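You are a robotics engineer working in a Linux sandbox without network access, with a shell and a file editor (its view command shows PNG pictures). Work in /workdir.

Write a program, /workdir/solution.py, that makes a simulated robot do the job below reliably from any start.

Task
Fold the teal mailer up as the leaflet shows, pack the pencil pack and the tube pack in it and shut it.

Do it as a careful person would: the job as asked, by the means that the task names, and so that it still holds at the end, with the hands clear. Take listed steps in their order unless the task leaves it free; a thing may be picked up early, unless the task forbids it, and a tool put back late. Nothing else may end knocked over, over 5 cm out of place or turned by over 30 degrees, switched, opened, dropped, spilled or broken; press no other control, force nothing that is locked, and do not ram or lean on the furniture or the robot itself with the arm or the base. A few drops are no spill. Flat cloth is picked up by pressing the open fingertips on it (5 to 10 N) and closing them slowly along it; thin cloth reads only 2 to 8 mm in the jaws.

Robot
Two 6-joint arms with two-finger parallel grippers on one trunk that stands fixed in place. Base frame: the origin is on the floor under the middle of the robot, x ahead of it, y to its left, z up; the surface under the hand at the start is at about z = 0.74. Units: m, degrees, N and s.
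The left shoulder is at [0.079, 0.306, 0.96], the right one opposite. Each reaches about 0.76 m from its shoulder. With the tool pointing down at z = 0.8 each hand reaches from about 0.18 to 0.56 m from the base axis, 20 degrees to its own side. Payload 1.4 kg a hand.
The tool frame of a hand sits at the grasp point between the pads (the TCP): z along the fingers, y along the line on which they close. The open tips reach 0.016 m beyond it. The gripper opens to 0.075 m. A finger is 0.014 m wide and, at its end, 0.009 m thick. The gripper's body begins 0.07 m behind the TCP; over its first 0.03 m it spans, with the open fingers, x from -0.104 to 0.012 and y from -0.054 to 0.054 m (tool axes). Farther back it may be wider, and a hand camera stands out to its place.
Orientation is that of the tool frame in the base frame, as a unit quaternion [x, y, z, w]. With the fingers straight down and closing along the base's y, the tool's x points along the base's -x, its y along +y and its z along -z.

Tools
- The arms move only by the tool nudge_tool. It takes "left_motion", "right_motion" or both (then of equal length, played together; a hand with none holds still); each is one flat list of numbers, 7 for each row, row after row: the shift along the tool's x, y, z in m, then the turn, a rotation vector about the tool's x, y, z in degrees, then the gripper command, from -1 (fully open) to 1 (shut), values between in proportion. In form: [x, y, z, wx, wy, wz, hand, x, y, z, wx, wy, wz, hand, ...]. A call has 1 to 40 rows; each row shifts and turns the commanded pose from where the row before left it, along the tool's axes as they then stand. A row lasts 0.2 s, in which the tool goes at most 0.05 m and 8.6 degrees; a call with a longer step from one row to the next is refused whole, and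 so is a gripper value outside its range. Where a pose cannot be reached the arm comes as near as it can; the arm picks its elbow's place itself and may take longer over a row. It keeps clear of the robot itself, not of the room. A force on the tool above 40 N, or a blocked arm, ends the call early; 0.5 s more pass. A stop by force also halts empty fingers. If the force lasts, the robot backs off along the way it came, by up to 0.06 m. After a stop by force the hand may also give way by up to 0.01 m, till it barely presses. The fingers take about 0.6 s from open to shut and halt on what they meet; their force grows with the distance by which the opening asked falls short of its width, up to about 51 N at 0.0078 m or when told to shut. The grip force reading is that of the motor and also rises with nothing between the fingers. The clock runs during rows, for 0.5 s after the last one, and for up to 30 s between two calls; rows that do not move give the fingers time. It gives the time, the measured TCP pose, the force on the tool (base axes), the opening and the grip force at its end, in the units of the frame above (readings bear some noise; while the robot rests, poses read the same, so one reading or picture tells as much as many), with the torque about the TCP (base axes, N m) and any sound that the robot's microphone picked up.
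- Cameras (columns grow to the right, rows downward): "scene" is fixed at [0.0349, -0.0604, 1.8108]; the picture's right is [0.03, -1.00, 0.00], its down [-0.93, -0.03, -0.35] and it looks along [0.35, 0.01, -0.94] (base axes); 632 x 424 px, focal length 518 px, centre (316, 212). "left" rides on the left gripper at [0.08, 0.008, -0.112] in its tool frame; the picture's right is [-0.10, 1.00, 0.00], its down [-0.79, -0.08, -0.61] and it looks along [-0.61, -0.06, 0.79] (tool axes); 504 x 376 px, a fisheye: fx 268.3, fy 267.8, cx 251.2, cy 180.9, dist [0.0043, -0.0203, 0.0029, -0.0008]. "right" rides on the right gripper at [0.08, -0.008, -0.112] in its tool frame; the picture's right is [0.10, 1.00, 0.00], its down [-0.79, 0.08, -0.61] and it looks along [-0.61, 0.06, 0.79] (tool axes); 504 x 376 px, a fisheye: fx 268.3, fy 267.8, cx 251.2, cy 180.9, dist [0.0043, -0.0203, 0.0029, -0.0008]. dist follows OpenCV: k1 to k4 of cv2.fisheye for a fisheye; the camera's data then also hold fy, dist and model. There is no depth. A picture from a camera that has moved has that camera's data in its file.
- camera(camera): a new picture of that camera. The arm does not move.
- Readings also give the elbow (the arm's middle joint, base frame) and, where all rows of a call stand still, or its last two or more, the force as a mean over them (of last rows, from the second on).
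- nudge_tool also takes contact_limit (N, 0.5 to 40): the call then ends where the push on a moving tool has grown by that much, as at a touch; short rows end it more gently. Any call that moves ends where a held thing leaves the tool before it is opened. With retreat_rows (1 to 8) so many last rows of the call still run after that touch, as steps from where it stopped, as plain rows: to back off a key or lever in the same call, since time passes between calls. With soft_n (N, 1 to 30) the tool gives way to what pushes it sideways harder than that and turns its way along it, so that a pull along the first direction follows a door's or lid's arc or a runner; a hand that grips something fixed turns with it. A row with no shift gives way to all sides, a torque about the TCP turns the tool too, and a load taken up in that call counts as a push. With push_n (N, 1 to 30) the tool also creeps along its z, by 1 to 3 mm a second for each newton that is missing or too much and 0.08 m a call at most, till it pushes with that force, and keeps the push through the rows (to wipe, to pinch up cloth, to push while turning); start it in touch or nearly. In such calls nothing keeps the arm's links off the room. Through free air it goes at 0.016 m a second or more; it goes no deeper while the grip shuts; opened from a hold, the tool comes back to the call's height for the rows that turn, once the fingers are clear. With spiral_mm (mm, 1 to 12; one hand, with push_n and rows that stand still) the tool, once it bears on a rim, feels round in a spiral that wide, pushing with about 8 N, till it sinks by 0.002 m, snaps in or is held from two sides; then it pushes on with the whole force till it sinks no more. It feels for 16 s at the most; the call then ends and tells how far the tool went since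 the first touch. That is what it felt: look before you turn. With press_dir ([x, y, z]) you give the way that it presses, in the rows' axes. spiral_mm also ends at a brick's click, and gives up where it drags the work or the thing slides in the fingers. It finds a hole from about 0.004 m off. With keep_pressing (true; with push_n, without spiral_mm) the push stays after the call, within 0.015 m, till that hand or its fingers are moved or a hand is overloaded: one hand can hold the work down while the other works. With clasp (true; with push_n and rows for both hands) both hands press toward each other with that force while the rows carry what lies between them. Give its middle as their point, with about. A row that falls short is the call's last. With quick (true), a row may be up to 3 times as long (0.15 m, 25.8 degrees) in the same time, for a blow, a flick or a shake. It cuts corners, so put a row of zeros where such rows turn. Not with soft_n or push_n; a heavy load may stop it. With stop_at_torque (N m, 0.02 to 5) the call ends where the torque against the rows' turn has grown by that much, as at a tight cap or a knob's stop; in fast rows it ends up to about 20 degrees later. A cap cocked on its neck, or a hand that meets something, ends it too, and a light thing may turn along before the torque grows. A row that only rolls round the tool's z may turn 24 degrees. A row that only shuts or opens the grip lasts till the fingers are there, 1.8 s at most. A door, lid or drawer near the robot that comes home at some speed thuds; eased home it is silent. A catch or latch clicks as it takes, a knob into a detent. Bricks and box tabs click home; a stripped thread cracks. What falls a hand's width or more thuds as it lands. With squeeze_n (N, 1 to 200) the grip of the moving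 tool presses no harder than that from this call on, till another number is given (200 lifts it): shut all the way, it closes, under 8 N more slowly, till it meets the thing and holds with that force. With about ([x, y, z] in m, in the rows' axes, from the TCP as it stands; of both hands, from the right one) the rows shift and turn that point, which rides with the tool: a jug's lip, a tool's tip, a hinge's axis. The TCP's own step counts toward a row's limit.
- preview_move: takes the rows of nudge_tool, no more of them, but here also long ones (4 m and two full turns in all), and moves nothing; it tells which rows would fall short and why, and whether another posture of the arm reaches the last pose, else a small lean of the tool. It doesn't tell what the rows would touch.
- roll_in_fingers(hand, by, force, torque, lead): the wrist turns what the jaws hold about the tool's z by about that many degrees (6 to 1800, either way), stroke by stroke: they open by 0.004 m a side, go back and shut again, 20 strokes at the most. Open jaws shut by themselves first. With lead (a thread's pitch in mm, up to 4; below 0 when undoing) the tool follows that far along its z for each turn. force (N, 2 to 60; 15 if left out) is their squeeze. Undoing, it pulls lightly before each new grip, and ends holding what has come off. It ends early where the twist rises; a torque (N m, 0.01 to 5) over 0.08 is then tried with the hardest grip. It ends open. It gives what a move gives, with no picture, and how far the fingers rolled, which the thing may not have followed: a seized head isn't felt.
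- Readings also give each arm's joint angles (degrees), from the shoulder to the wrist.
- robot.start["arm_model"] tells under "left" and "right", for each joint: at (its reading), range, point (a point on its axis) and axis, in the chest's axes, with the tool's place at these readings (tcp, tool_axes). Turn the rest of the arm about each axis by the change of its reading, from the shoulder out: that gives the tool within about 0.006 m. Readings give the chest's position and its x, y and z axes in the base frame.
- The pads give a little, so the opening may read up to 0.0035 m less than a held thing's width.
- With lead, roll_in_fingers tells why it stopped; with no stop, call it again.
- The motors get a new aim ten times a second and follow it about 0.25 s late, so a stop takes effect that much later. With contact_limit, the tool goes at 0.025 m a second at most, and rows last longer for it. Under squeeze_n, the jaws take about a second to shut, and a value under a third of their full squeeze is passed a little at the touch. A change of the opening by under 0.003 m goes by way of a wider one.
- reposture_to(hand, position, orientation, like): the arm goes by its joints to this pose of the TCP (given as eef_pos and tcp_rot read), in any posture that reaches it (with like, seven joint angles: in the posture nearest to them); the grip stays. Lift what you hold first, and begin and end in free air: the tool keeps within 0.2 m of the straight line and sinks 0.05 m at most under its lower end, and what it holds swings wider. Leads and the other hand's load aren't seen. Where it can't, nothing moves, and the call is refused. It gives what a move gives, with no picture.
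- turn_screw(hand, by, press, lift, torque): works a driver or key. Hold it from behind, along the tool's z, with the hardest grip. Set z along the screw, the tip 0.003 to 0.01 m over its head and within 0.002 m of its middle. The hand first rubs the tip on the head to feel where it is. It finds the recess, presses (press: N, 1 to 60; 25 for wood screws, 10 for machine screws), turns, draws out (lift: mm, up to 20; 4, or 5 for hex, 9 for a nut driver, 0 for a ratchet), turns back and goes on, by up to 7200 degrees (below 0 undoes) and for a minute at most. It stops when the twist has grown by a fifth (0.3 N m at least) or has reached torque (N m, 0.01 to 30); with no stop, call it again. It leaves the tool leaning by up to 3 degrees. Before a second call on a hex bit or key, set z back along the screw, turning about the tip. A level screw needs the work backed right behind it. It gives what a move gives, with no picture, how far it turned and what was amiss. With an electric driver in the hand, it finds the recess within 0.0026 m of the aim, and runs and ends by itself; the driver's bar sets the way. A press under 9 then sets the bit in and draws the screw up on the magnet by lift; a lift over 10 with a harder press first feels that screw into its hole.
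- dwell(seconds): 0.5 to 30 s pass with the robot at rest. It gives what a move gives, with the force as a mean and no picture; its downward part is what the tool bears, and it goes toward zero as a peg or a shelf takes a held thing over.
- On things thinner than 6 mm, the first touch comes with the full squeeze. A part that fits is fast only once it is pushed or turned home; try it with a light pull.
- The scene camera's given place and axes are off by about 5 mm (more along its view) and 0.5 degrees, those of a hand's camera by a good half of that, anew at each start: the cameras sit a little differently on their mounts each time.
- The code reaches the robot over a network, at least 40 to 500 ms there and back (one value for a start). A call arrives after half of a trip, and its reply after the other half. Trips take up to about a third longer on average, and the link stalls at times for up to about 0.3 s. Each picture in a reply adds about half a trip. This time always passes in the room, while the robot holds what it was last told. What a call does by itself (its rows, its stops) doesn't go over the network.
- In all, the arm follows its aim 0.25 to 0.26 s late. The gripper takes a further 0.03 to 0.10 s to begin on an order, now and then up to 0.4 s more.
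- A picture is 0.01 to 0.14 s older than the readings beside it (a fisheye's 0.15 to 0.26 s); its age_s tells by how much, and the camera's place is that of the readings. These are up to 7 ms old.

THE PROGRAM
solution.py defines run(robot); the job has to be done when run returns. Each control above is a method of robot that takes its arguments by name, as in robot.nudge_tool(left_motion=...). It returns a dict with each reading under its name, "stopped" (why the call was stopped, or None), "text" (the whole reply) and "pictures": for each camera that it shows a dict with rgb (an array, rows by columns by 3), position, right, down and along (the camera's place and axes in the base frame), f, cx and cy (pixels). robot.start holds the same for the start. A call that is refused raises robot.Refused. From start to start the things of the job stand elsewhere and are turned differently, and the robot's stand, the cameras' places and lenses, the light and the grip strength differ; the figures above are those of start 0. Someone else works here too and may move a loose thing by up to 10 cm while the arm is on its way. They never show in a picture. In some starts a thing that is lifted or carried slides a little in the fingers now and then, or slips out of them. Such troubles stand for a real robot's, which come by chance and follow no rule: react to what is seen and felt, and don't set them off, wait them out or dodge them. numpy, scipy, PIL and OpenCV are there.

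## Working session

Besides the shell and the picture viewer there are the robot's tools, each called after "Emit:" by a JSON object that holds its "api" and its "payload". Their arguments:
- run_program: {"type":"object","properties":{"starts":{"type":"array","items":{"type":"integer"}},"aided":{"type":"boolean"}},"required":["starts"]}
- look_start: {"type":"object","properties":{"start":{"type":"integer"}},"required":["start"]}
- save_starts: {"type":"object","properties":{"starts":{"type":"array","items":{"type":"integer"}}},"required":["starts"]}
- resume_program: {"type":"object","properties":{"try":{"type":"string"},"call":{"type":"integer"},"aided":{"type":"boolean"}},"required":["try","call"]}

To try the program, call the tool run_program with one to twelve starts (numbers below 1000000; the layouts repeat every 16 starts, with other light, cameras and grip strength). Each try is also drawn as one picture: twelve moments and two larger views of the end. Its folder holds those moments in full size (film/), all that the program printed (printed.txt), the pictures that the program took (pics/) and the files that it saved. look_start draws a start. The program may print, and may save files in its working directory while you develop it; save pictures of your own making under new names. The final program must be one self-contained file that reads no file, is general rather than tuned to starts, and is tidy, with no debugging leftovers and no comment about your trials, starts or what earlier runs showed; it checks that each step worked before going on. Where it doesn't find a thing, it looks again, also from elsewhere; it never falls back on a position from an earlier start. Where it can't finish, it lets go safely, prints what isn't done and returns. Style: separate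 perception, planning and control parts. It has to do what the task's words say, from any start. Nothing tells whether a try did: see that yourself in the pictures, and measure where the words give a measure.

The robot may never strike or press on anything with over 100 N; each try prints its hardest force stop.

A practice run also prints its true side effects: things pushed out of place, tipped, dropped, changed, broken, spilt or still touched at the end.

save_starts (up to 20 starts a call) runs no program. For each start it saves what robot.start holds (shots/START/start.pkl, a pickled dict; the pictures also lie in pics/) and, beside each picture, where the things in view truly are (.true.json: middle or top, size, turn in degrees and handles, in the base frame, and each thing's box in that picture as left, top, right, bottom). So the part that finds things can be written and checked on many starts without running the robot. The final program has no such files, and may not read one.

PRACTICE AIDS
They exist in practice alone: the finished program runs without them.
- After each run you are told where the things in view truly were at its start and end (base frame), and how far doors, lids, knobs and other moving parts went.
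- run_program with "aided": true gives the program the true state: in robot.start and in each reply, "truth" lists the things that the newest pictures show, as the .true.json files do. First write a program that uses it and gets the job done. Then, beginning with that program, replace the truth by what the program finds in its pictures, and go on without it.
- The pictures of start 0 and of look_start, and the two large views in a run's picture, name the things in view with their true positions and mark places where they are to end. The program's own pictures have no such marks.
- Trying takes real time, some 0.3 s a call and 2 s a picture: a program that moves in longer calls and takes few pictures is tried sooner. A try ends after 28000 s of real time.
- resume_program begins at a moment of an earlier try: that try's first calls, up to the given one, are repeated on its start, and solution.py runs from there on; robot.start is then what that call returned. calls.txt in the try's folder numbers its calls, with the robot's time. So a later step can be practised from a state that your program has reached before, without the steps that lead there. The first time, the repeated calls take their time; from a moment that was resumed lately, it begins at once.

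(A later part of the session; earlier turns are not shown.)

```bash
cd /workdir; cat src/b1_finding.py src/b2_planning.py
```

```text
from b_perception import *


class Chart:
    """A picture redrawn as a plan of the things at one height."""

    def __init__(self, sighting, height, step, middle=(0.47, 0.0), half=(0.39, 0.7)):
        self.picture, self.camera = sighting.picture, sighting.camera(sighting.belief.x)
        self.height, self.step, self.origin = height, step, np.subtract(middle, half)
        xs, ys = (np.arange(0, 2 * h, step) + o for h, o in zip(half, self.origin))
        self.points = np.stack([*np.meshgrid(xs, ys, indexing="ij"), np.full((len(xs), len(ys)), height)], -1)
        self.pixels = self.picture.project(self.camera, self.points).astype(np.float32)
        self.seen = self.draw(sighting.free & sighting.table) > 0.99

    def draw(self, channel):
        return cv2.remap(channel.astype(np.float32), self.pixels, None, cv2.INTER_LINEAR)

    def cells(self, points):
        """The columns and rows that these points cover."""
        eye = self.camera[:3, 3]
        cast_down = eye + (points - eye) * (eye[2] - self.height) / np.maximum(eye[2] - points[..., 2:], 0.02)
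        return ((cast_down[..., :2] - self.origin) / self.step)[..., ::-1]

    def mailer(self, M, angles):
        return [self.cells(apply(T, panel.outline)) for T, panel in zip(panel_poses(M, angles), PANELS)]


def locate_mailer(sighting):
    """Where a mailer with the believed creases best covers the teal of a picture, and the share that it covers."""
    chart, angles = Chart(sighting, TABLE, 5 * MM), sighting.belief.x[Belief.ANGLES]
    votes = (np.where(chart.draw(sighting.picture.teal) > TEAL, 1, -1) * chart.seen).astype(np.float32)
    size = 2 * int(0.3 / chart.step) + 1
    near = cv2.boxFilter(np.maximum(votes, 0), -1, (size // 3, size // 3), borderType=cv2.BORDER_CONSTANT)
    spot, yaws = chart.points[np.unravel_index(near.argmax(), near.shape)], range(-180, 180, 6)
    for _ in range(2):
        results = []
        for yaw in yaws:
            shape = fill((size, size), [cells - chart.cells(spot) + size // 2 for cells in chart.mailer(table_pose(*spot[:2], yaw), angles)])
            score = cv2.filter2D(votes, -1, shape.astype(np.float32), borderType=cv2.BORDER_CONSTANT)
            results.append((score.max(), yaw, score.argmax(), shape.sum()))
        best = max(results)
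        spot = chart.points.reshape(-1, 3)[best[2]]
        yaws = {result[1] + d for result in sorted(results)[-8:] for d in (-2, 0, 2)}
    return table_pose(*spot[:2], best[1]), best[0] / (best[3] + 1)


def track(belief, view, room, random):
    """The best fit to a view: near the belief, else farther from it, else wherever the teal is."""
    fit = Sighting(belief, view, room).fit(random)
    if fit.amiss or not fit.good:
        loose = copy.deepcopy(belief)
        for name in fit.amiss[:4]:
            loose.expect_angle(name, belief.angle(name), 20)
        if fit.agreement < 0.93 or fit.share < 0.6:
            loose.disturb(0.02, 8)
        fit = max(fit, Sighting(loose, view, room).fit(random), key=lambda f: f.merit + 6 * (f is fit))
        if fit.agreement < 0.85 or not fit.sound:
            loose = copy.deepcopy(belief)
            loose.expect_place(locate_mailer(fit.sighting)[0], 0.015, 6)
            fit = max(fit, Sighting(loose, view, room).fit(random), key=lambda f: f.merit + 15 * (f is fit))
    return fit


def find_leaflet(sighting):
    """Points on the leaflet's lowest drawings: the teal that is not the mailer's."""
    chart, belief = Chart(sighting, TABLE + 0.015, 4 * MM, (0.65, 0), (0.3, 0.7)), sighting.belief
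    mailer = fill(chart.seen.shape, chart.mailer(belief.place(), belief.x[Belief.ANGLES]))
    rest = (chart.draw(sighting.picture.teal) > 0.22) & chart.seen & (cv2.dilate(mailer, np.ones((9, 9))) == 0)
    rest = cv2.morphologyEx(rest.astype(np.uint8), cv2.MORPH_OPEN, np.ones((4, 4)))
    count, labels = cv2.connectedComponents(cv2.dilate(rest, np.ones((25, 25))))
    if rest.sum() < 100:
        return np.zeros((0, 2))
    drawings = chart.points[(labels == 1 + np.bincount(labels[rest > 0])[1:].argmax()) & (rest > 0), :2]
    return drawings[drawings[:, 0] < drawings[:, 0].min() + 0.08]


def find_table_edge(sighting):
    """How far ahead the table begins: the farthest long straight border before the robot."""
    chart = Chart(sighting, TABLE, 4 * MM, (0.23, 0), (0.15, 0.6))
    colour = np.log(chart.draw(sighting.picture.rgb) + 12)
    usable = chart.seen & (cv2.dilate(chart.draw(sighting.picture.teal), np.ones((3, 3))) < 0.2)
    change = abs(colour[4:] - colour[:-4]).max(2)
    for row in reversed(range(len(change))):
        both = usable[row] & usable[row + 4]
        if both.sum() > 30 and np.median(change[row, both]) > 0.12:
            return float(chart.points[row, 0, 0])
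    return float(chart.points[0, 0, 0])


class Pack:
    """A thing to be packed: its size, how its top looks, from what clearness on it may be or is there, and its place in the box."""

    def __init__(self, name, size, likeness, contrast, faint, clear, berth):
        self.name, self.size, self.likeness, self.contrast = name, np.array(size) * MM, likeness, contrast
        self.faint, self.clear, self.berth = faint, clear, np.array(berth) * MM

    def points(self, P):
        return apply(P, np.array([[u, v, 1] for u in np.linspace(-0.5, 0.5, 7) for v in (-0.5, 0, 0.5)]) * self.size)


PACKS = [Pack("pencil pack", (100, 40, 17), lambda c: (c[..., 0] - c[..., 2]) / (c.mean(-1) + 60), 0.3, 0.16, 0.6, (3, 4, 3)),
         Pack("tube pack", (72, 38, 17), lambda c: np.log(c.min(-1) + 60), 0.08, 0.45, 0.8, (8, 4, 20))]


def pack_peaks(chart, pack, yaws):
    """For each yaw, the place on the chart where the four sides of a pack are clearest, and how clear they are."""
    look = pack.likeness(chart.draw(chart.picture.rgb)).astype(np.float32)
    ground = chart.seen & ((chart.draw(chart.picture.teal) < TEAL) | (chart.height > TABLE + pack.size[2] + CARD / 2))
    if ground.any():
        stride = round(0.014 / chart.step)
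        level = median_filter(np.where(ground, look, np.median(look[ground]))[::stride, ::stride], 11)
        look = np.maximum(look, cv2.resize(level, look.shape[::-1]) - pack.contrast / 4)
    layers = np.dstack([look, chart.seen.astype(np.float32)])
    span = np.arange(-int(0.062 / chart.step), int(0.062 / chart.step) + 1) * chart.step
    size = int(np.hypot(*look.shape))
    for yaw in yaws:
        spin = np.array([[cosd(yaw), sind(yaw)], [-sind(yaw), cosd(yaw)]])
        to_chart = np.column_stack([spin, np.array(look.shape[::-1]) / 2 - spin @ [size // 2, size // 2]])
        turned = cv2.warpAffine(layers, to_chart, (size, size), flags=cv2.INTER_LINEAR | cv2.WARP_INVERSE_MAP)
        sides = []
        for axis, sense in ((0, 1), (0, -1), (1, 1), (1, -1)):
            out = sense * span - pack.size[axis] / 2
            across = -out * np.exp(-0.5 * (out / (1.4 * min(chart.step, 2.5 * MM))) ** 2)
            across, along = across / across.clip(0).sum(), abs(span) < pack.size[1 - axis] / 2 - 2 * MM

            def summed(layer, along, across):
                return cv2.sepFilter2D(turned[..., layer], -1, *(along / along.sum(), across)[::1 - 2 * axis])

            seen = summed(1, along, abs(across)) > 0.95 * abs(across).sum()
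            sides += [np.tanh(summed(0, along & half, across) / pack.contrast) * seen for half in (span <= 0, span >= 0)]
        values = np.mean(sides, 0) * 0.7 + np.min(sides, 0) * 0.3
        cell = to_chart @ [*np.unravel_index(values.argmax(), values.shape)[::-1], 1]
        yield float(values.max()), yaw, chart.origin + cell[::-1] * chart.step


def find_pack(sighting, pack, room, base=TABLE, near=None, radius=0.16):
    """The pose of a pack lying at the height base, from the four sides of its top, and how clear they are."""
    top = base + pack.size[2]
    chart = Chart(sighting, top, 3.5 * MM, *(((0.45, 0), (0.3, 0.61)) if near is None else (near[:2], (radius, radius))))
    chart.seen &= chart.points[..., 0] > room.edge - 0.015
    for spot in room.empty.get(pack, []) * (near is None):
        chart.seen &= np.linalg.norm(chart.points[..., :2] - spot[:2], axis=2) > 0.03
    _, yaw, middle = max(pack_peaks(chart, pack, range(0, 180, 9)), key=lambda peak: peak[0])
    peaks = list(pack_peaks(Chart(sighting, top, 1.5 * MM, middle, (0.07, 0.07)), pack, np.arange(yaw - 9, yaw + 10, 1.5)))
    quality = max(peak[0] for peak in peaks)
    weights = [max(peak[0] - 0.95 * quality, 0) + 1e-12 for peak in peaks]
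    yaw, middle = (np.average([peak[k] for peak in peaks], 0, weights) for k in (1, 2))
    return pose([*middle, base], turn(UP, yaw)), quality


class Room:
    """What stands around the mailer: the table's near edge, the leaflet's footprint, and the packs outside and in it."""

    def __init__(self):
        self.edge, self.foot, self.leaflet = 0.0, 0.9, np.zeros((0, 2))
        self.packs, self.packed, self.hints, self.empty = {}, {}, {}, {}

    def chart(self, sightings):
        self.edge = max(find_table_edge(sighting) for sighting in sightings)
        drawings = np.vstack([find_leaflet(sighting) for sighting in sightings])
        if len(drawings):
            self.foot, left, right = drawings[:, 0].min() - 0.025, drawings[:, 1].max() + 0.04, drawings[:, 1].min() - 0.04
            self.leaflet = np.array([[x, y] for x in (self.foot, self.foot + 0.2) for y in (left, right)])

    def leaflet_points(self):
        ys = np.arange(self.leaflet[1, 1], self.leaflet[0, 1] + 0.02, 0.02) if len(self.leaflet) else []
        return np.reshape([[self.foot + 0.8 * up, y, TABLE + up] for up in np.arange(0, 0.25, 0.02) for y in ys], (-1, 3))

    def solids(self, M):
        """The corners of each pack, loose or in the mailer at M."""
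        corners = np.array(list(itertools.product((-0.5, 0.5), (-0.5, 0.5), (0, 1))))
        return [apply(P, corners * pack.size) for pack, P in [*self.packs.items(), *((pack, M @ P) for pack, P in self.packed.items())]]

    def points(self, but=None):
        return np.vstack([self.leaflet_points()] + [pack.points(P) for pack, P in self.packs.items() if pack is not but])
from b1_finding import *
# ======================================================================================
# Planning
# ======================================================================================

OPEN = 0.075
FINGER = 8 * MM
STIFFNESS = np.array([80, 80, 80, 10, 10, 10.0])
STICTION = np.radians([0.28, 0.88, 0.53, 0.52, 0.42, 0.45])
SAG = np.radians([0, 0, -0.22, 0.08, -0.05, 0])


class Setback(Exception):
    """A step did not go as planned."""


class Slip(Setback):
    """A held thing left the jaws."""


class Way:
    """A true tool pose, the jaws' opening, and the force and torque to exert at a point of the tool."""

    def __init__(self, T, opening=None, force=(0, 0, 0), point=(0, 0, TIP), torque=(0, 0, 0)):
        self.T, self.opening = T, opening
        self.force, self.point, self.torque = (np.array(v, float) for v in (force, point, torque))

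    def toward(self, other, t):
        def mix(a, b):
            return a * (1 - t) + b * t

        point = mix(self.point, other.point)
        R = between(self.T, other.T, t)[:3, :3]
        p = mix(apply(self.T, point), apply(other.T, point)) - R @ point
        return Way(pose(p, R), mix(self.opening, other.opening), mix(self.force, other.force), point,
                   mix(self.torque, other.torque))

    def wrench(self):
        return np.concatenate([self.force, np.cross(self.T[:3, :3] @ self.point, self.force) + self.torque])


BALLS = np.array([[0, 0, 9], [92, 0, -123], [-50, 0, -90], [-44, 0, -166], [0, 55, -35], [0, -55, -35]]) * MM


def trunk_gap(T):
    """How far a hand keeps from the robot's own trunk and shoulders."""
    P = apply(T, BALLS)
    gaps = np.hypot(np.maximum(P[:, 0] - 0.153, 0), np.maximum(P[:, 2] - 0.86, 0)) - [0.025, 0.025, 0.07, 0.08, 0.025, 0.025]
    return min(gaps.min(), (np.hypot(P[:2, 0] - 0.06, abs(P[:2, 1]) - 0.3) - [0.13, 0.08]).min())


def hand_gap(A, B):
    """How far two hands keep from each other."""
    radii = np.array([0.025, 0.025, 0.07, 0.07])
    return (np.linalg.norm(apply(A, BALLS[:4])[:, None] - apply(B, BALLS[:4]), axis=2) - radii[:, None] - radii).min()


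def give(kinematics, q, wrench):
    """How far the soft joints must be led on to exert a wrench, but no farther than the arm takes for being blocked."""
    J = kinematics.jacobian(q)
    lead = J.T @ wrench / STIFFNESS
    shift, angle = np.linalg.norm((J @ lead).reshape(2, 3), axis=1)
    return lead / max(1, shift / 0.11, np.degrees(angle) / 21)


def comfort(hand, way, M=np.eye(4)):
    """The least margin of a way given in the frame M, in degrees to a joint's limit or millimetres to the trunk."""
    kinematics, T = KINEMATICS[hand], M @ way.T
    q = kinematics.solve(T)
    margin = -90.0 if q is None else min(kinematics.slack(q), trunk_gap(T) / MM)
    if margin > 0 and np.linalg.norm(way.force) > 4:
        q = q + give(kinematics, q, (way.wrench().reshape(2, 3) @ M[:3, :3].T).ravel())
        margin = min(margin, kinematics.slack(q + [0, 0, 0.2, 0, 0, 0]), trunk_gap(kinematics.forward(q)) / MM)
    return margin


def least_comfort(hand, ways, M=np.eye(4)):
    least = np.inf
    for way in ways:
        least = min(least, comfort(hand, way, M))
        if least < 0:
            break
    return least


def cuboid(xs, ys, zs):
    return np.array([[x, y, z] for x in xs for y in ys for z in zs]) * MM


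FINGER_SOLIDS = [cuboid((-7, 7), (0, 8), (-12, 16)), gripper_solids(0)[0] - [0, 0, 3 * MM]]
HAND_SOLIDS = [cuboid((-104, 12), (-54, 54), (-70, -100)), cuboid((-85, 0), (-40, 40), (-100, -200)),
               cuboid((0, 85), (-10, 10), (-105, -122)), cuboid((72, 114), (-24, 24), (-98, -145))]
FINGER_FACES, HAND_FACES = ([ConvexHull(solid).equations for solid in solids] for solids in (FINGER_SOLIDS, HAND_SOLIDS))


def thing_gap(T, opening, points):
    """How far a hand keeps from these points."""
    local = (points - T[:3, 3]) @ T[:3, :3]
    local = np.vstack([local[np.linalg.norm(local + [0, 0, 0.08], axis=1) < 0.22], [0, 0, 0.1]])
    folded = np.column_stack([local[:, 0], abs(local[:, 1]) - opening / 2, local[:, 2]])
    return min((X @ faces[:, :3].T + faces[:, 3]).max(1).min()
               for X, solids in ((folded, FINGER_FACES), (local, HAND_FACES)) for faces in solids)


def room_gap(T, opening, points):
    """How far a hand keeps from the table and from these points."""
    finger = np.vstack(FINGER_SOLIDS) + [0, opening / 2, 0]
    corners = np.vstack(HAND_SOLIDS + [finger, finger * [1, -1, 1]])
    return min(thing_gap(T, opening, points), apply(T, corners)[:, 2].min() - TABLE)


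def raised(hand, T, lift):
    """A reachable pose this much above T, leaning toward the shoulder as far as it must."""
    p = T[:3, 3] + UP * lift
    home = unit((KINEMATICS[hand].shoulder - p) * [1, 1, 0])
    tilt = np.cross(T[:3, 2], -UP)
    upright = exp_rot(unit(tilt) * np.arccos(np.clip(-T[2, 2], -1, 1))) @ T[:3, :3]
    easy = pose(p, turn(np.cross(UP, home), 35) @ upright)
    options = [between(pose(p, T[:3, :3]), easy, t) for t in np.linspace(0, 1, 7)]
    return next((S for S in options if comfort(hand, Way(S)) > 8), None)


def drawn_in(hand, T, lift):
    """T raised, and drawn toward the shoulder or away from it as far as the arm needs."""
    home = unit((KINEMATICS[hand].shoulder - T[:3, 3]) * [1, 1, 0])
    options = [shifted(T, UP * lift + home * inward) for inward in (0, 0.02, -0.02, 0.04)]
    return max(options, key=lambda S: min(comfort(hand, Way(S)), 15))


def line(A, B):
    count = steps(A, B, 0.025, 8)
    return [between(A, B, (k + 1) / count) for k in range(count)]


def swing(hand, A, B):
    """Poses from A to B that turn each joint evenly and do not dip."""
    kinematics = KINEMATICS[hand]
    a, b = kinematics.solve(A), kinematics.solve(B)
    count = max(steps(A, B, 0.04, 8), int(np.degrees(abs(b - a).max()) / 8) + 1)
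    poses = []
    for t in np.arange(1, count + 1) / count:
        T = kinematics.forward(a + (b - a) * t)
        high = shifted(T, UP * max(A[2, 3] * (1 - t) + B[2, 3] * t - T[2, 3], 0))
        poses.append(high if kinematics.margin(high) > 3 else T)
    return poses


def route(hand, start, goal, points, other):
    """Ways through free air from start to goal, clear of the points and of the other hand's pose."""
    if KINEMATICS[hand].margin(goal.T) < 0:
        raise Setback(f"the {hand} hand cannot reach {np.round(goal.T[:3, 3], 3)}")

    def gap(T, opening):
        return min(room_gap(T, opening, points), hand_gap(T, other) + 0.02, trunk_gap(T) + 0.02)

    opening = max(start.opening, goal.opening)
    ends = [(way.T[:3, 3], gap(way.T, way.opening)) for way in (start, goal)]
    best = (-np.inf, None)
    for height in np.arange(0.74, 1.07, 0.04):
        A, B = (raised(hand, way.T, max(height - way.T[2, 3], 0)) if height > way.T[2, 3] else way.T for way in (start, goal))
        if A is None or B is None:
            continue
        ways = [Way(T, start.opening) for T in line(start.T, A)] + [Way(T, opening) for T in swing(hand, A, B)]
        ways += [Way(T, goal.opening) for T in line(B, goal.T)]
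        slack = min(min(gap(way.T, way.opening) - min(0.03, *(g + 0.3 * np.linalg.norm(way.T[:3, 3] - p) for p, g in ends)),
                        KINEMATICS[hand].margin(way.T)) for way in ways)
        if slack > best[0]:
            best = (slack, ways)
        if slack > -2 * MM:
            break
    if best[0] < -0.03:
        raise Setback(f"the {hand} hand finds no free way to {np.round(goal.T[:3, 3], 3)}")
    return best[1][:-1] + [goal]
```

```bash
cd /workdir; cat src/b3_strokes.py
```

```text
from b2_planning import *


def perch(hand, x=0.30, y=0.39, z=0.99, roll=35, lean=0):
    """Open jaws high over the table, the camera looking ahead and inward."""
    return Way(pose([x, y * SIDE[hand], z], aim(lean, 0, 180 - roll * SIDE[hand])), OPEN)


PERCHES = [(0.30, 0.27, 0.99, 25), (0.40, 0.16, 0.95, 0), (0.27, 0.24, 0.94, 0, 20), (0.42, 0.40, 0.95, -10), (0.27, 0.16, 0.97, 60)]


def aim(lean_u, lean_v, roll):
    """A hand that points down, leans toward +u and +v, and has its camera at the azimuth roll."""
    return exp_rot(np.radians([-lean_v, lean_u, 0])) @ frame(-UP, np.array([cosd(roll), sind(roll), 0]))


def lookout(hand, spot):
    """Open jaws over a spot, which the hand's camera then sees clear of the fingers."""
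    home = unit((KINEMATICS[hand].shoulder - spot) * [1, 1, 0])
    attitudes = [turn(np.cross(UP, home), lean) @ aim(0, 0, roll) for lean in (0, 20, -20) for roll in range(0, 360, 45)]
    return max((Way(pose(spot - 0.14 * R[:, 2], R), OPEN) for R in attitudes), key=lambda way: min(comfort(hand, way), 25))


def at(M, p, R, side=1, opening=0, force=(0, 0, 0), point=(0, 0, TIP)):
    """The way that puts a point of the tool at p in the frame M, mirrored in u for side -1; p and opening in mm."""
    flip, handed = np.array([side, 1, 1]), np.array([1, side, 1])
    point = np.array(point) * handed
    R = flip[:, None] * R * handed
    T = pose(np.array(p) * MM * flip - R @ point, R)
    return Way(M @ T, opening * MM, M[:3, :3] @ (np.array(force) * flip), point)


def backed(way, back, up=0.0):
    """The way drawn back along the fingers and raised."""
    return Way(shifted(way.T, UP * up - way.T[:3, 2] * back), way.opening)


def ray(degrees):
    return np.array([cosd(degrees), sind(degrees)])


def tip_corners(R):
    """The corners of the shut fingertips from their middle, in mm."""
    return np.array([[x, y, 0] for x in (-7, 7) for y in (-8, 8)]) @ R.T


def rest_angle(peak):
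    """Where a crease springs back to from this angle."""
    return max(0.6 * (peak - 14), 0.0)


class Handle:
    """A place on a flap's free edge and how a hand is turned to it. x runs outward from the crease, in mm."""

    PRESS, HEEL, LOW, STANDING = 24, -45.5, 21, 36

    def __init__(self, name, hand, sense, along, pitch=0):
        panel = PANELS[INDEX[name]]
        out = np.cross(UP, panel.axis)
        self.name, self.hand, self.sense, self.along, self.pitch = name, hand, sense, along, pitch
        self.length = ((panel.outline - panel.hinge) @ out).max() / MM
        self.frame = pose(panel.hinge + panel.axis * along * MM, np.column_stack([out, -panel.axis, UP]))
        self.root, self.lift = self.length - 77, 48 if name == "tuck" else 40

    def way(self, M, x, w, lean, offset=0, opening=0, force=(0, 0), pitched=1.0):
        """The fingertips' middle, or a point offset outward from it, at x and w; the hand leans outward."""
        R = aim(lean, 0, -90 * self.sense) @ turn(EY, self.pitch * pitched)
        return at(M @ self.frame, (x, 0, w), R, 1, opening, (force[0], 0, force[1]), (0, -self.sense * offset * MM, TIP))

    def where(self, M, T, offset):
        return apply(inverse(M @ self.frame) @ T, [0, -self.sense * offset * MM, TIP])[::2] / MM

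    def tipped(self, M, T):
        """The share of a pinch's lift by which a hand has tipped."""
        x, _, w = T[:3, 2] @ (M @ self.frame)[:3, :3]
        return float(np.clip((3.5 - np.degrees(np.arctan2(-x, -w))) / (self.lift + 3.5), 0, 1))

    def held(self, M, angle, depth, opening=0, up=0, press=0):
        x, w = (self.length - depth) * ray(angle)
        return self.way(M, x, w + 1.5 + up, 90 - angle, 0, opening, (0, -press))

    def pinching(self, M, x, w, lift=0.0, press=0, heel=HEEL, opening=75):
        """The inner finger's heel on the flap's root; the hand tips inward about it by this share of the lift."""
        return self.way(M, x, w, 3.5 - lift * (self.lift + 3.5), heel, opening, (-press * min(lift, 0.2), -press), lift ** 2)

    def pinch_ways(self, M):
        """The extremes of a pinch: one finger presses beside the crease while the other lifts the edge."""
        return [self.pinching(M, self.root, 60)] + [self.pinching(M, self.root, 0, lift, self.PRESS) for lift in (1, 0, 0.5, 0.75)]

    def entry(self, M, angle, depth, standing):
        """The ways by which the jaws close on a standing flap from above, or on a low one from beyond its edge."""
        x, w = self.length * ray(angle)
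        if standing:
            w = min(self.length - depth, w - 13)
            x = (x + w * cosd(angle) / sind(angle)) / 2
            return {"near": [self.way(M, x, w + 50, 2, 0, 40)], "astride": [self.way(M, x, w, 2, 0, 40)],
                    "close": [self.way(M, x, w, 2, 0, opening) for opening in (20, 10, 0, 0, 0)] + [self.held(M, 88, depth)]}
        x, w = x + 8.3 - 0.62 * depth, max(w - 6.9 - 0.79 * depth, 5)
        return {"near": [self.way(M, x + 30, w + up, 38, 26, 36) for up in (50, 10)],
                "astride": [self.way(M, x + out, w, 38, 26, 36) for out in (25, 0)],
                "close": [self.way(M, x, w + 1, 38, 12, 8)] + [self.way(M, x - 2, w + 7, 38, 8) for _ in range(3)] + [self.held(M, 62, depth)]}


def back_wall_ways(M, handle, back, lid, tuck):
    """With the tuck clamped, pull a flat back wall and the lid up taut; then, clamped on the lid, fold the wall over and back."""
    def chain(wall, lid, lean, beyond, opening=0, pull=0):
        x, w = 58 * ray(wall) + 99.5 * ray(lid) + beyond * ray(lean)
        return handle.way(M, x, w + 1.5, 90 - lean, 0, opening, pull * ray(lid))

    def deep(wall, push, opening=0, beyond=-24):
        lid = max(44 + (wall - 42) * 0.22, wall - 86)
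        return chain(wall, lid, lid, beyond, opening, -push)

    wall, slope = (42, 44) if back < 12 else (back, back + lid)
    gape = 40 if back < 12 and tuck < 40 else 60
    fold = ((55, 0), (70, 0), (85, 0), (100, 0), (115, 2), (130, 4), (142, 5), (150, 8), (158, 12))
    return {"pull": [chain(t, t, max(57, t), 33, pull=4) for t in (5, 15, 30, 45, 60, 70, 80)],
            "lower": [chain(t, t, max(48, t), 33, pull=2) for t in (65, 52, 42)], "open": [chain(42, 44, 46, 33, gape)],
            "near": [chain(wall, slope, max(slope + tuck / 2, 36), 80, gape)],
            "slide": [chain(wall, slope, max(slope, 36), -24, gape)], "clamp": [chain(wall, slope, max(slope, 36), -24)],
            "fold": [deep(*key) for key in fold if key[0] > wall],
            "crease": [deep(*key) for key in ((165, 17), (171, 22), (175, 27))],
            "stand": [deep(*key) for key in ((168, 15), (158, 8), (145, 4), (130, 0), (115, 0), (100, 0), (92, 0))],
            "free": [deep(92, 0, 70)], "leave": [deep(92, 0, 70, 70)]}


def floor_hold(M, side, up=0, press=0, out=0):
    return at(M, (20, -20 - out, 3 + up), aim(0, -28, 0), side, 0, (0, 0, -press), (0, FINGER, TIP))


def front_hold(M, side, u, w, lean, opening=0, wall=90, press=0):
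    return at(M, (u, -51.5 - 50 * cosd(wall), w), aim(lean, 0, 0), side, opening, (0, 0, -press))


# Fingertip u, v, w; the hand's leans and roll; the ear's angle where it is being pushed.
EAR_KEYS = {
    "back": [(160, 104, 60, 55, 0, -86, None), (140, 104, 27, 60, 4, -84, None), (103, 102, 24, 61, 4, -82, None),
             (105, 72, 24, 60, 2, -86, -20), (116, 49, 23, 55, 0, -90, 20), (109, 30, 21, 50, -14, -100, 60),
             (89, 19, 18, 44, -24, -114, 100), (68, 24, 16, 38, -24, -134, 135), (54, 35, 14, 26, -23, -153, 164)],
    "front": [(126, -85, 70, 35, -16, -134, None), (117, -78, 20, 35, -14, -134, None),
              (119, -50, 20, 35, -14, -136, 20), (109, -29, 20, 35, -12, -144, 60),
              (89, -19, 20, 33, -5, -152, 100), (69, -23, 19, 35, 3, -154, 135), (58, -32, 19, 35, 10, -154, 162)]}


def ear_ways(M, side, wall):
    """A shut fingertip gets behind an ear, sweeps it in well past square, and leaves."""
    keys, sense = EAR_KEYS[wall], 1 if wall == "back" else -1

    def way(key, push=True):
        force, a = np.zeros(3), key[6]
        if push and a is not None:
            along, across = np.array([cosd(a), -sense * sind(a), 0]), np.array([sind(a), sense * cosd(a), 0])
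            force = (0.4 * max(a, 0) + 12) / 27 * (0.45 * along - across)
        return at(M, key[:3], aim(*key[3:6]), side, 0, force)

    behind = sum(key[6] is None for key in keys)
    leave = [keys[-2], keys[-3], (112, sense * 24, 24, *keys[-4][3:]), (125, sense * 10, 76, *keys[-4][3:])]
    return {"above": [way(keys[0])], "behind": [way(key) for key in keys[1:behind]],
            "hook": [way(key) for key in keys[behind:-4]], "sweep": [way(key) for key in keys[-4:]],
            "leave": [way(key, False) for key in leave]}


def ear_grip(M, side, wall, opening, up=0, press=0):
    """Jaws astride the back ear, with the back wall at this angle."""
    R = turn(EX, wall - 90)
    return at(M, R @ [0, -24, 40] + [85, 51.5, 1.5 + up], R @ aim(0, -25, -90), side, opening, (0, -press / 2, -press))


# The three creases of a side flap; the fingertip's distance along the inner wall; lean; opening; push.
SIDE_KEYS = [(26, 14, 6, 36, 42, 0, 0.6), (45, 16, 8, 27, 40, 0, 0.8), (72, 18, 9, 20, 38, 20, 1.2), (90, 30, 14, 18, 36, 36, 2.5),
             (90, 55, 18, 21, 34, 42, 3), (90, 75, 22, 27, 30, 46, 2.7), (90, 85, 37, 33, 18, 45, 2.5), (90, 88, 57, 38, 2, 36, 2.5),
             (90, 86, 71, 41, -8, 33, 2), (90, 80, 100, 42, -8, 15.5, 0), (90, 85, 95, 42, 0, 9.7, 0)]


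SHUT, SPRUNG = (90, 86, 94), (50, 42, 66)


def side_creases(side, *angles):
    return {name + TAG[side]: angle for name, angle in zip(("outer", "top", "inner"), angles)}


def side_way(M, side, key, curl=0):
    """The inner finger on the inner wall, which may be curled up already; the other finger keeps outside the outer wall."""
    outer, top, inner, along, lean, opening, push = key
    inner = max(inner, min(curl * (1.2 + push / 4), 48))
    normal = np.insert(ray(outer + top + inner - 90), 1, 0)
    u, w = [88, 1.5] + 58.3 * ray(outer) + 6.7 * ray(outer + top) + along * ray(outer + top + inner)
    R = turn(EY, lean) @ aim(0, -12, -90)
    corner = min((np.array([0, opening / 2 + y, 0]) for y in (0, 8)), key=lambda c: R @ c @ normal)
    return at(M, [u, -10, w] + 1.5 * normal - R @ corner, R, side, opening, -push * normal)


def side_tip(M, side, u, w):
    return at(M, (u, -10, w), turn(EY, 42) @ aim(0, -12, -90), side)


def sprung_ways(M, side):
    """Open jaws come astride a side flap that has sprung open, and the outer finger pushes it upright."""
    return [at(M, (u, -10, w), turn(EY, lean) @ aim(0, -12, -90), side, opening, (-push, 0, 0), (0, -opening / 2 * MM, TIP))
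            for u, w, lean, opening, push in ((134, 35, 35, 75, 0), (100, 30, 30, 75, 2), (91, 26, 30, 75, 3), (90, 26, 25, 50, 3))]


def tilted(M, side, degrees):
    """The mailer raised on this side, about the other end of its floor."""
    edge, R = np.array([-side * HALF_LENGTH, 0, 0]), turn(EY, -side * degrees)
    return M @ pose(edge - R @ edge, R)


def wall_hold(M, side, opening, up=0, press=0):
    """Jaws astride a finished side wall."""
    return Way(shifted(side_way(M, side, SIDE_KEYS[-1]).T, UP * up * MM), opening * MM, -UP * press)


def ridge_way(M, side, w, press=0):
    return at(M, (81, 0, w), aim(15, -12, 0), side, 0, (0, 0, -press))


def lid_frame(back, lid):
    """From the lid's crease: u, along the lid, and toward its inner face."""
    return pose(np.array([0, *([51.5, 1.5] + 58 * ray(back))]) * MM, turn(EX, back + lid))


def raise_lid_ways(M, lid):
    """Open jaws slide over the lid's right edge, stand it up and clamp it."""
    def way(frame_, p, attitude, opening, rear=True, press=0):
        point = (0, -opening / 2 * MM * rear, TIP)
        return at(M, apply(frame_, np.array(p) * MM) / MM, aim(*attitude), 1, opening, (0, 0, -press), point)

    leaning, upright = lid_frame(89, lid - 89), lid_frame(89, 1)
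    return {"astride": [way(leaning, (42, 72, -7), (60, 5, -42), 75, False)],
            "raise": [way(leaning, (52, 70, -12), (57, 4, -34), 70), way(lid_frame(89, -25), (52, 60, -5), (51, 2, -18), 60),
                      way(upright, (50, 55, -2), (45, 0, 0), 40)],
            "clamp": [way(upright, (50, 55, 0), (45, 0, 0), 0)], "hold": [way(upright, (50, 55, 0), (45, 0, 0), 0, press=7)]}


class Wing:
    """How a hand rolls one of the lid's wings flat against the lid, and then holds the lid there."""

    def __init__(self, side, lean, roll, along, clamp):
        self.side, self.lean, self.roll, self.along, self.clamp = side, lean, roll, along, clamp
        self.name, self.hand = "wing" + TAG[side], HAND_AT[side]

    def on_lid(self, M, p, lid=0, opening=0, force=(0, 0, 0)):
        L = lid_frame(90, lid)
        return at(M, apply(L, np.array(p) * MM) / MM, turn(EX, lid) @ aim(self.lean, 0, self.roll), self.side, opening, L[:3, :3] @ force)

    def key(self, M, lid, angle, radius=35, push=1, behind=13):
        """One finger on the wing's outer face, clear of the side wall; the other keeps behind the lid."""
        u, inward = 77 + radius * cosd(angle) + 1.5 * sind(angle), radius * sind(angle) - 1.5 * cosd(angle)
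        along, pad = self.along + max(lid, 0) / 5, inward - 8 * np.clip((105 - angle) / 30, 0, 1)
        rear = min(pad, -behind)
        force = push * (angle > 0) * 1.7 * (0.4 * angle + 12) / radius * np.array([-sind(angle), 0, cosd(angle)])
        return self.on_lid(M, (u + 7 * cosd(self.lean), along - 7 * sind(self.lean), (pad + rear) / 2), lid, pad - rear, force)

    def ways(self, M, lid=0):
        return {"above": [backed(self.key(M, lid, -20), 0.015, 0.04)], "behind": [self.key(M, lid, -20)],
                "turn": [self.key(M, lid, *key) for key in ((5, 34), (25, 36), (45, 39), (65, 39))],
                "roll": [self.key(M, lid, angle) for angle in (85, 105, 125)],
                "clamp": [self.key(M, lid, 140, 30, behind=10), self.on_lid(M, self.clamp, lid)],
                "hold": [self.on_lid(M, self.clamp, lid / 2), self.on_lid(M, self.clamp, force=(0, -2.5, 0))],
                "leave": [self.on_lid(M, self.clamp)] + [self.key(M, 0, angle, push=0) for angle in (140, 120, 95, 75)]
                + [Way(shifted(self.key(M, 0, 75).T, M[:3, :3] @ [self.side * 0.05, 0, 0.04]))]}


LEFT_WING, RIGHT_WING = Wing(-1, 62, 180, 62, (60, 60, 1.5)), Wing(1, 45, 0, 58, (52, 53, 1.5))


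def tuck_way(M, lid, tuck, lean, radius=38, push=1, off=0):
    """A shut fingertip on the tuck's outer face; the lid's angle counts from upright."""
    R, normal = aim(42, lean, 0), np.array([0, *ray(lid + tuck)])
    p = np.array([0, *([51.5, 59.5] + 99.5 * ray(90 + lid) + radius * ray(90 + lid + tuck))])
    force = -normal * push * (tuck > 0) * 2.7 * (0.4 * tuck + 12) / radius
    return at(M, p + normal * (1.5 + off - (tip_corners(R) @ normal).min()), R, 1, 0, force)


# The tuck flap's angle and the hand's lean; then, call by call, the lid's angle and the tuck flap's.
TUCK_KEYS = [(5, 4), (25, 4), (45, 3), (65, 0), (85, -3), (100, -6), (114, -8)]
STEER_KEYS = [[(lid, 114) for lid in range(5, 31, 5)], [(lid, 114) for lid in range(35, 56, 5)], [(60, 114), (64, 113)], [(68, 111), (71, 109)]]


def steer_ways(M, lid, tuck):
    """Both hands lower the lid: the left one turns it, the right one keeps the tuck bent in."""
    finger = tuck_way(M, lid, tuck, max(-8 - lid / 4, -22), 38 - lid / 8)
    clamp = LEFT_WING.on_lid(M, LEFT_WING.clamp, lid, force=(0, 0, (0.4 * lid + 12) / 20))
    clamp.force += -finger.force - 2 * UP
    return clamp, finger


def lid_top(M, v, w, press=0):
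    return at(M, (0, v, w), aim(30, -10, 0), 1, 0, (0, 0, -press))


def beside_lid(M):
    """Open jaws beside the box, their camera low enough to see a gap under the lid."""
    return at(M, (160, 0, 80), aim(28, 0, 0), 1, 75)


def square_ways(M, out, up=0, push=0):
    """A shut fingertip before the front wall and one behind the back wall."""
    return {HAND_AT[side]: at(M, (0, -side * (62 + out), 44 + up), aim(42, -2 - 6 * side, 0), side, 0, (0, side * push, 0)) for side in (1, -1)}
```

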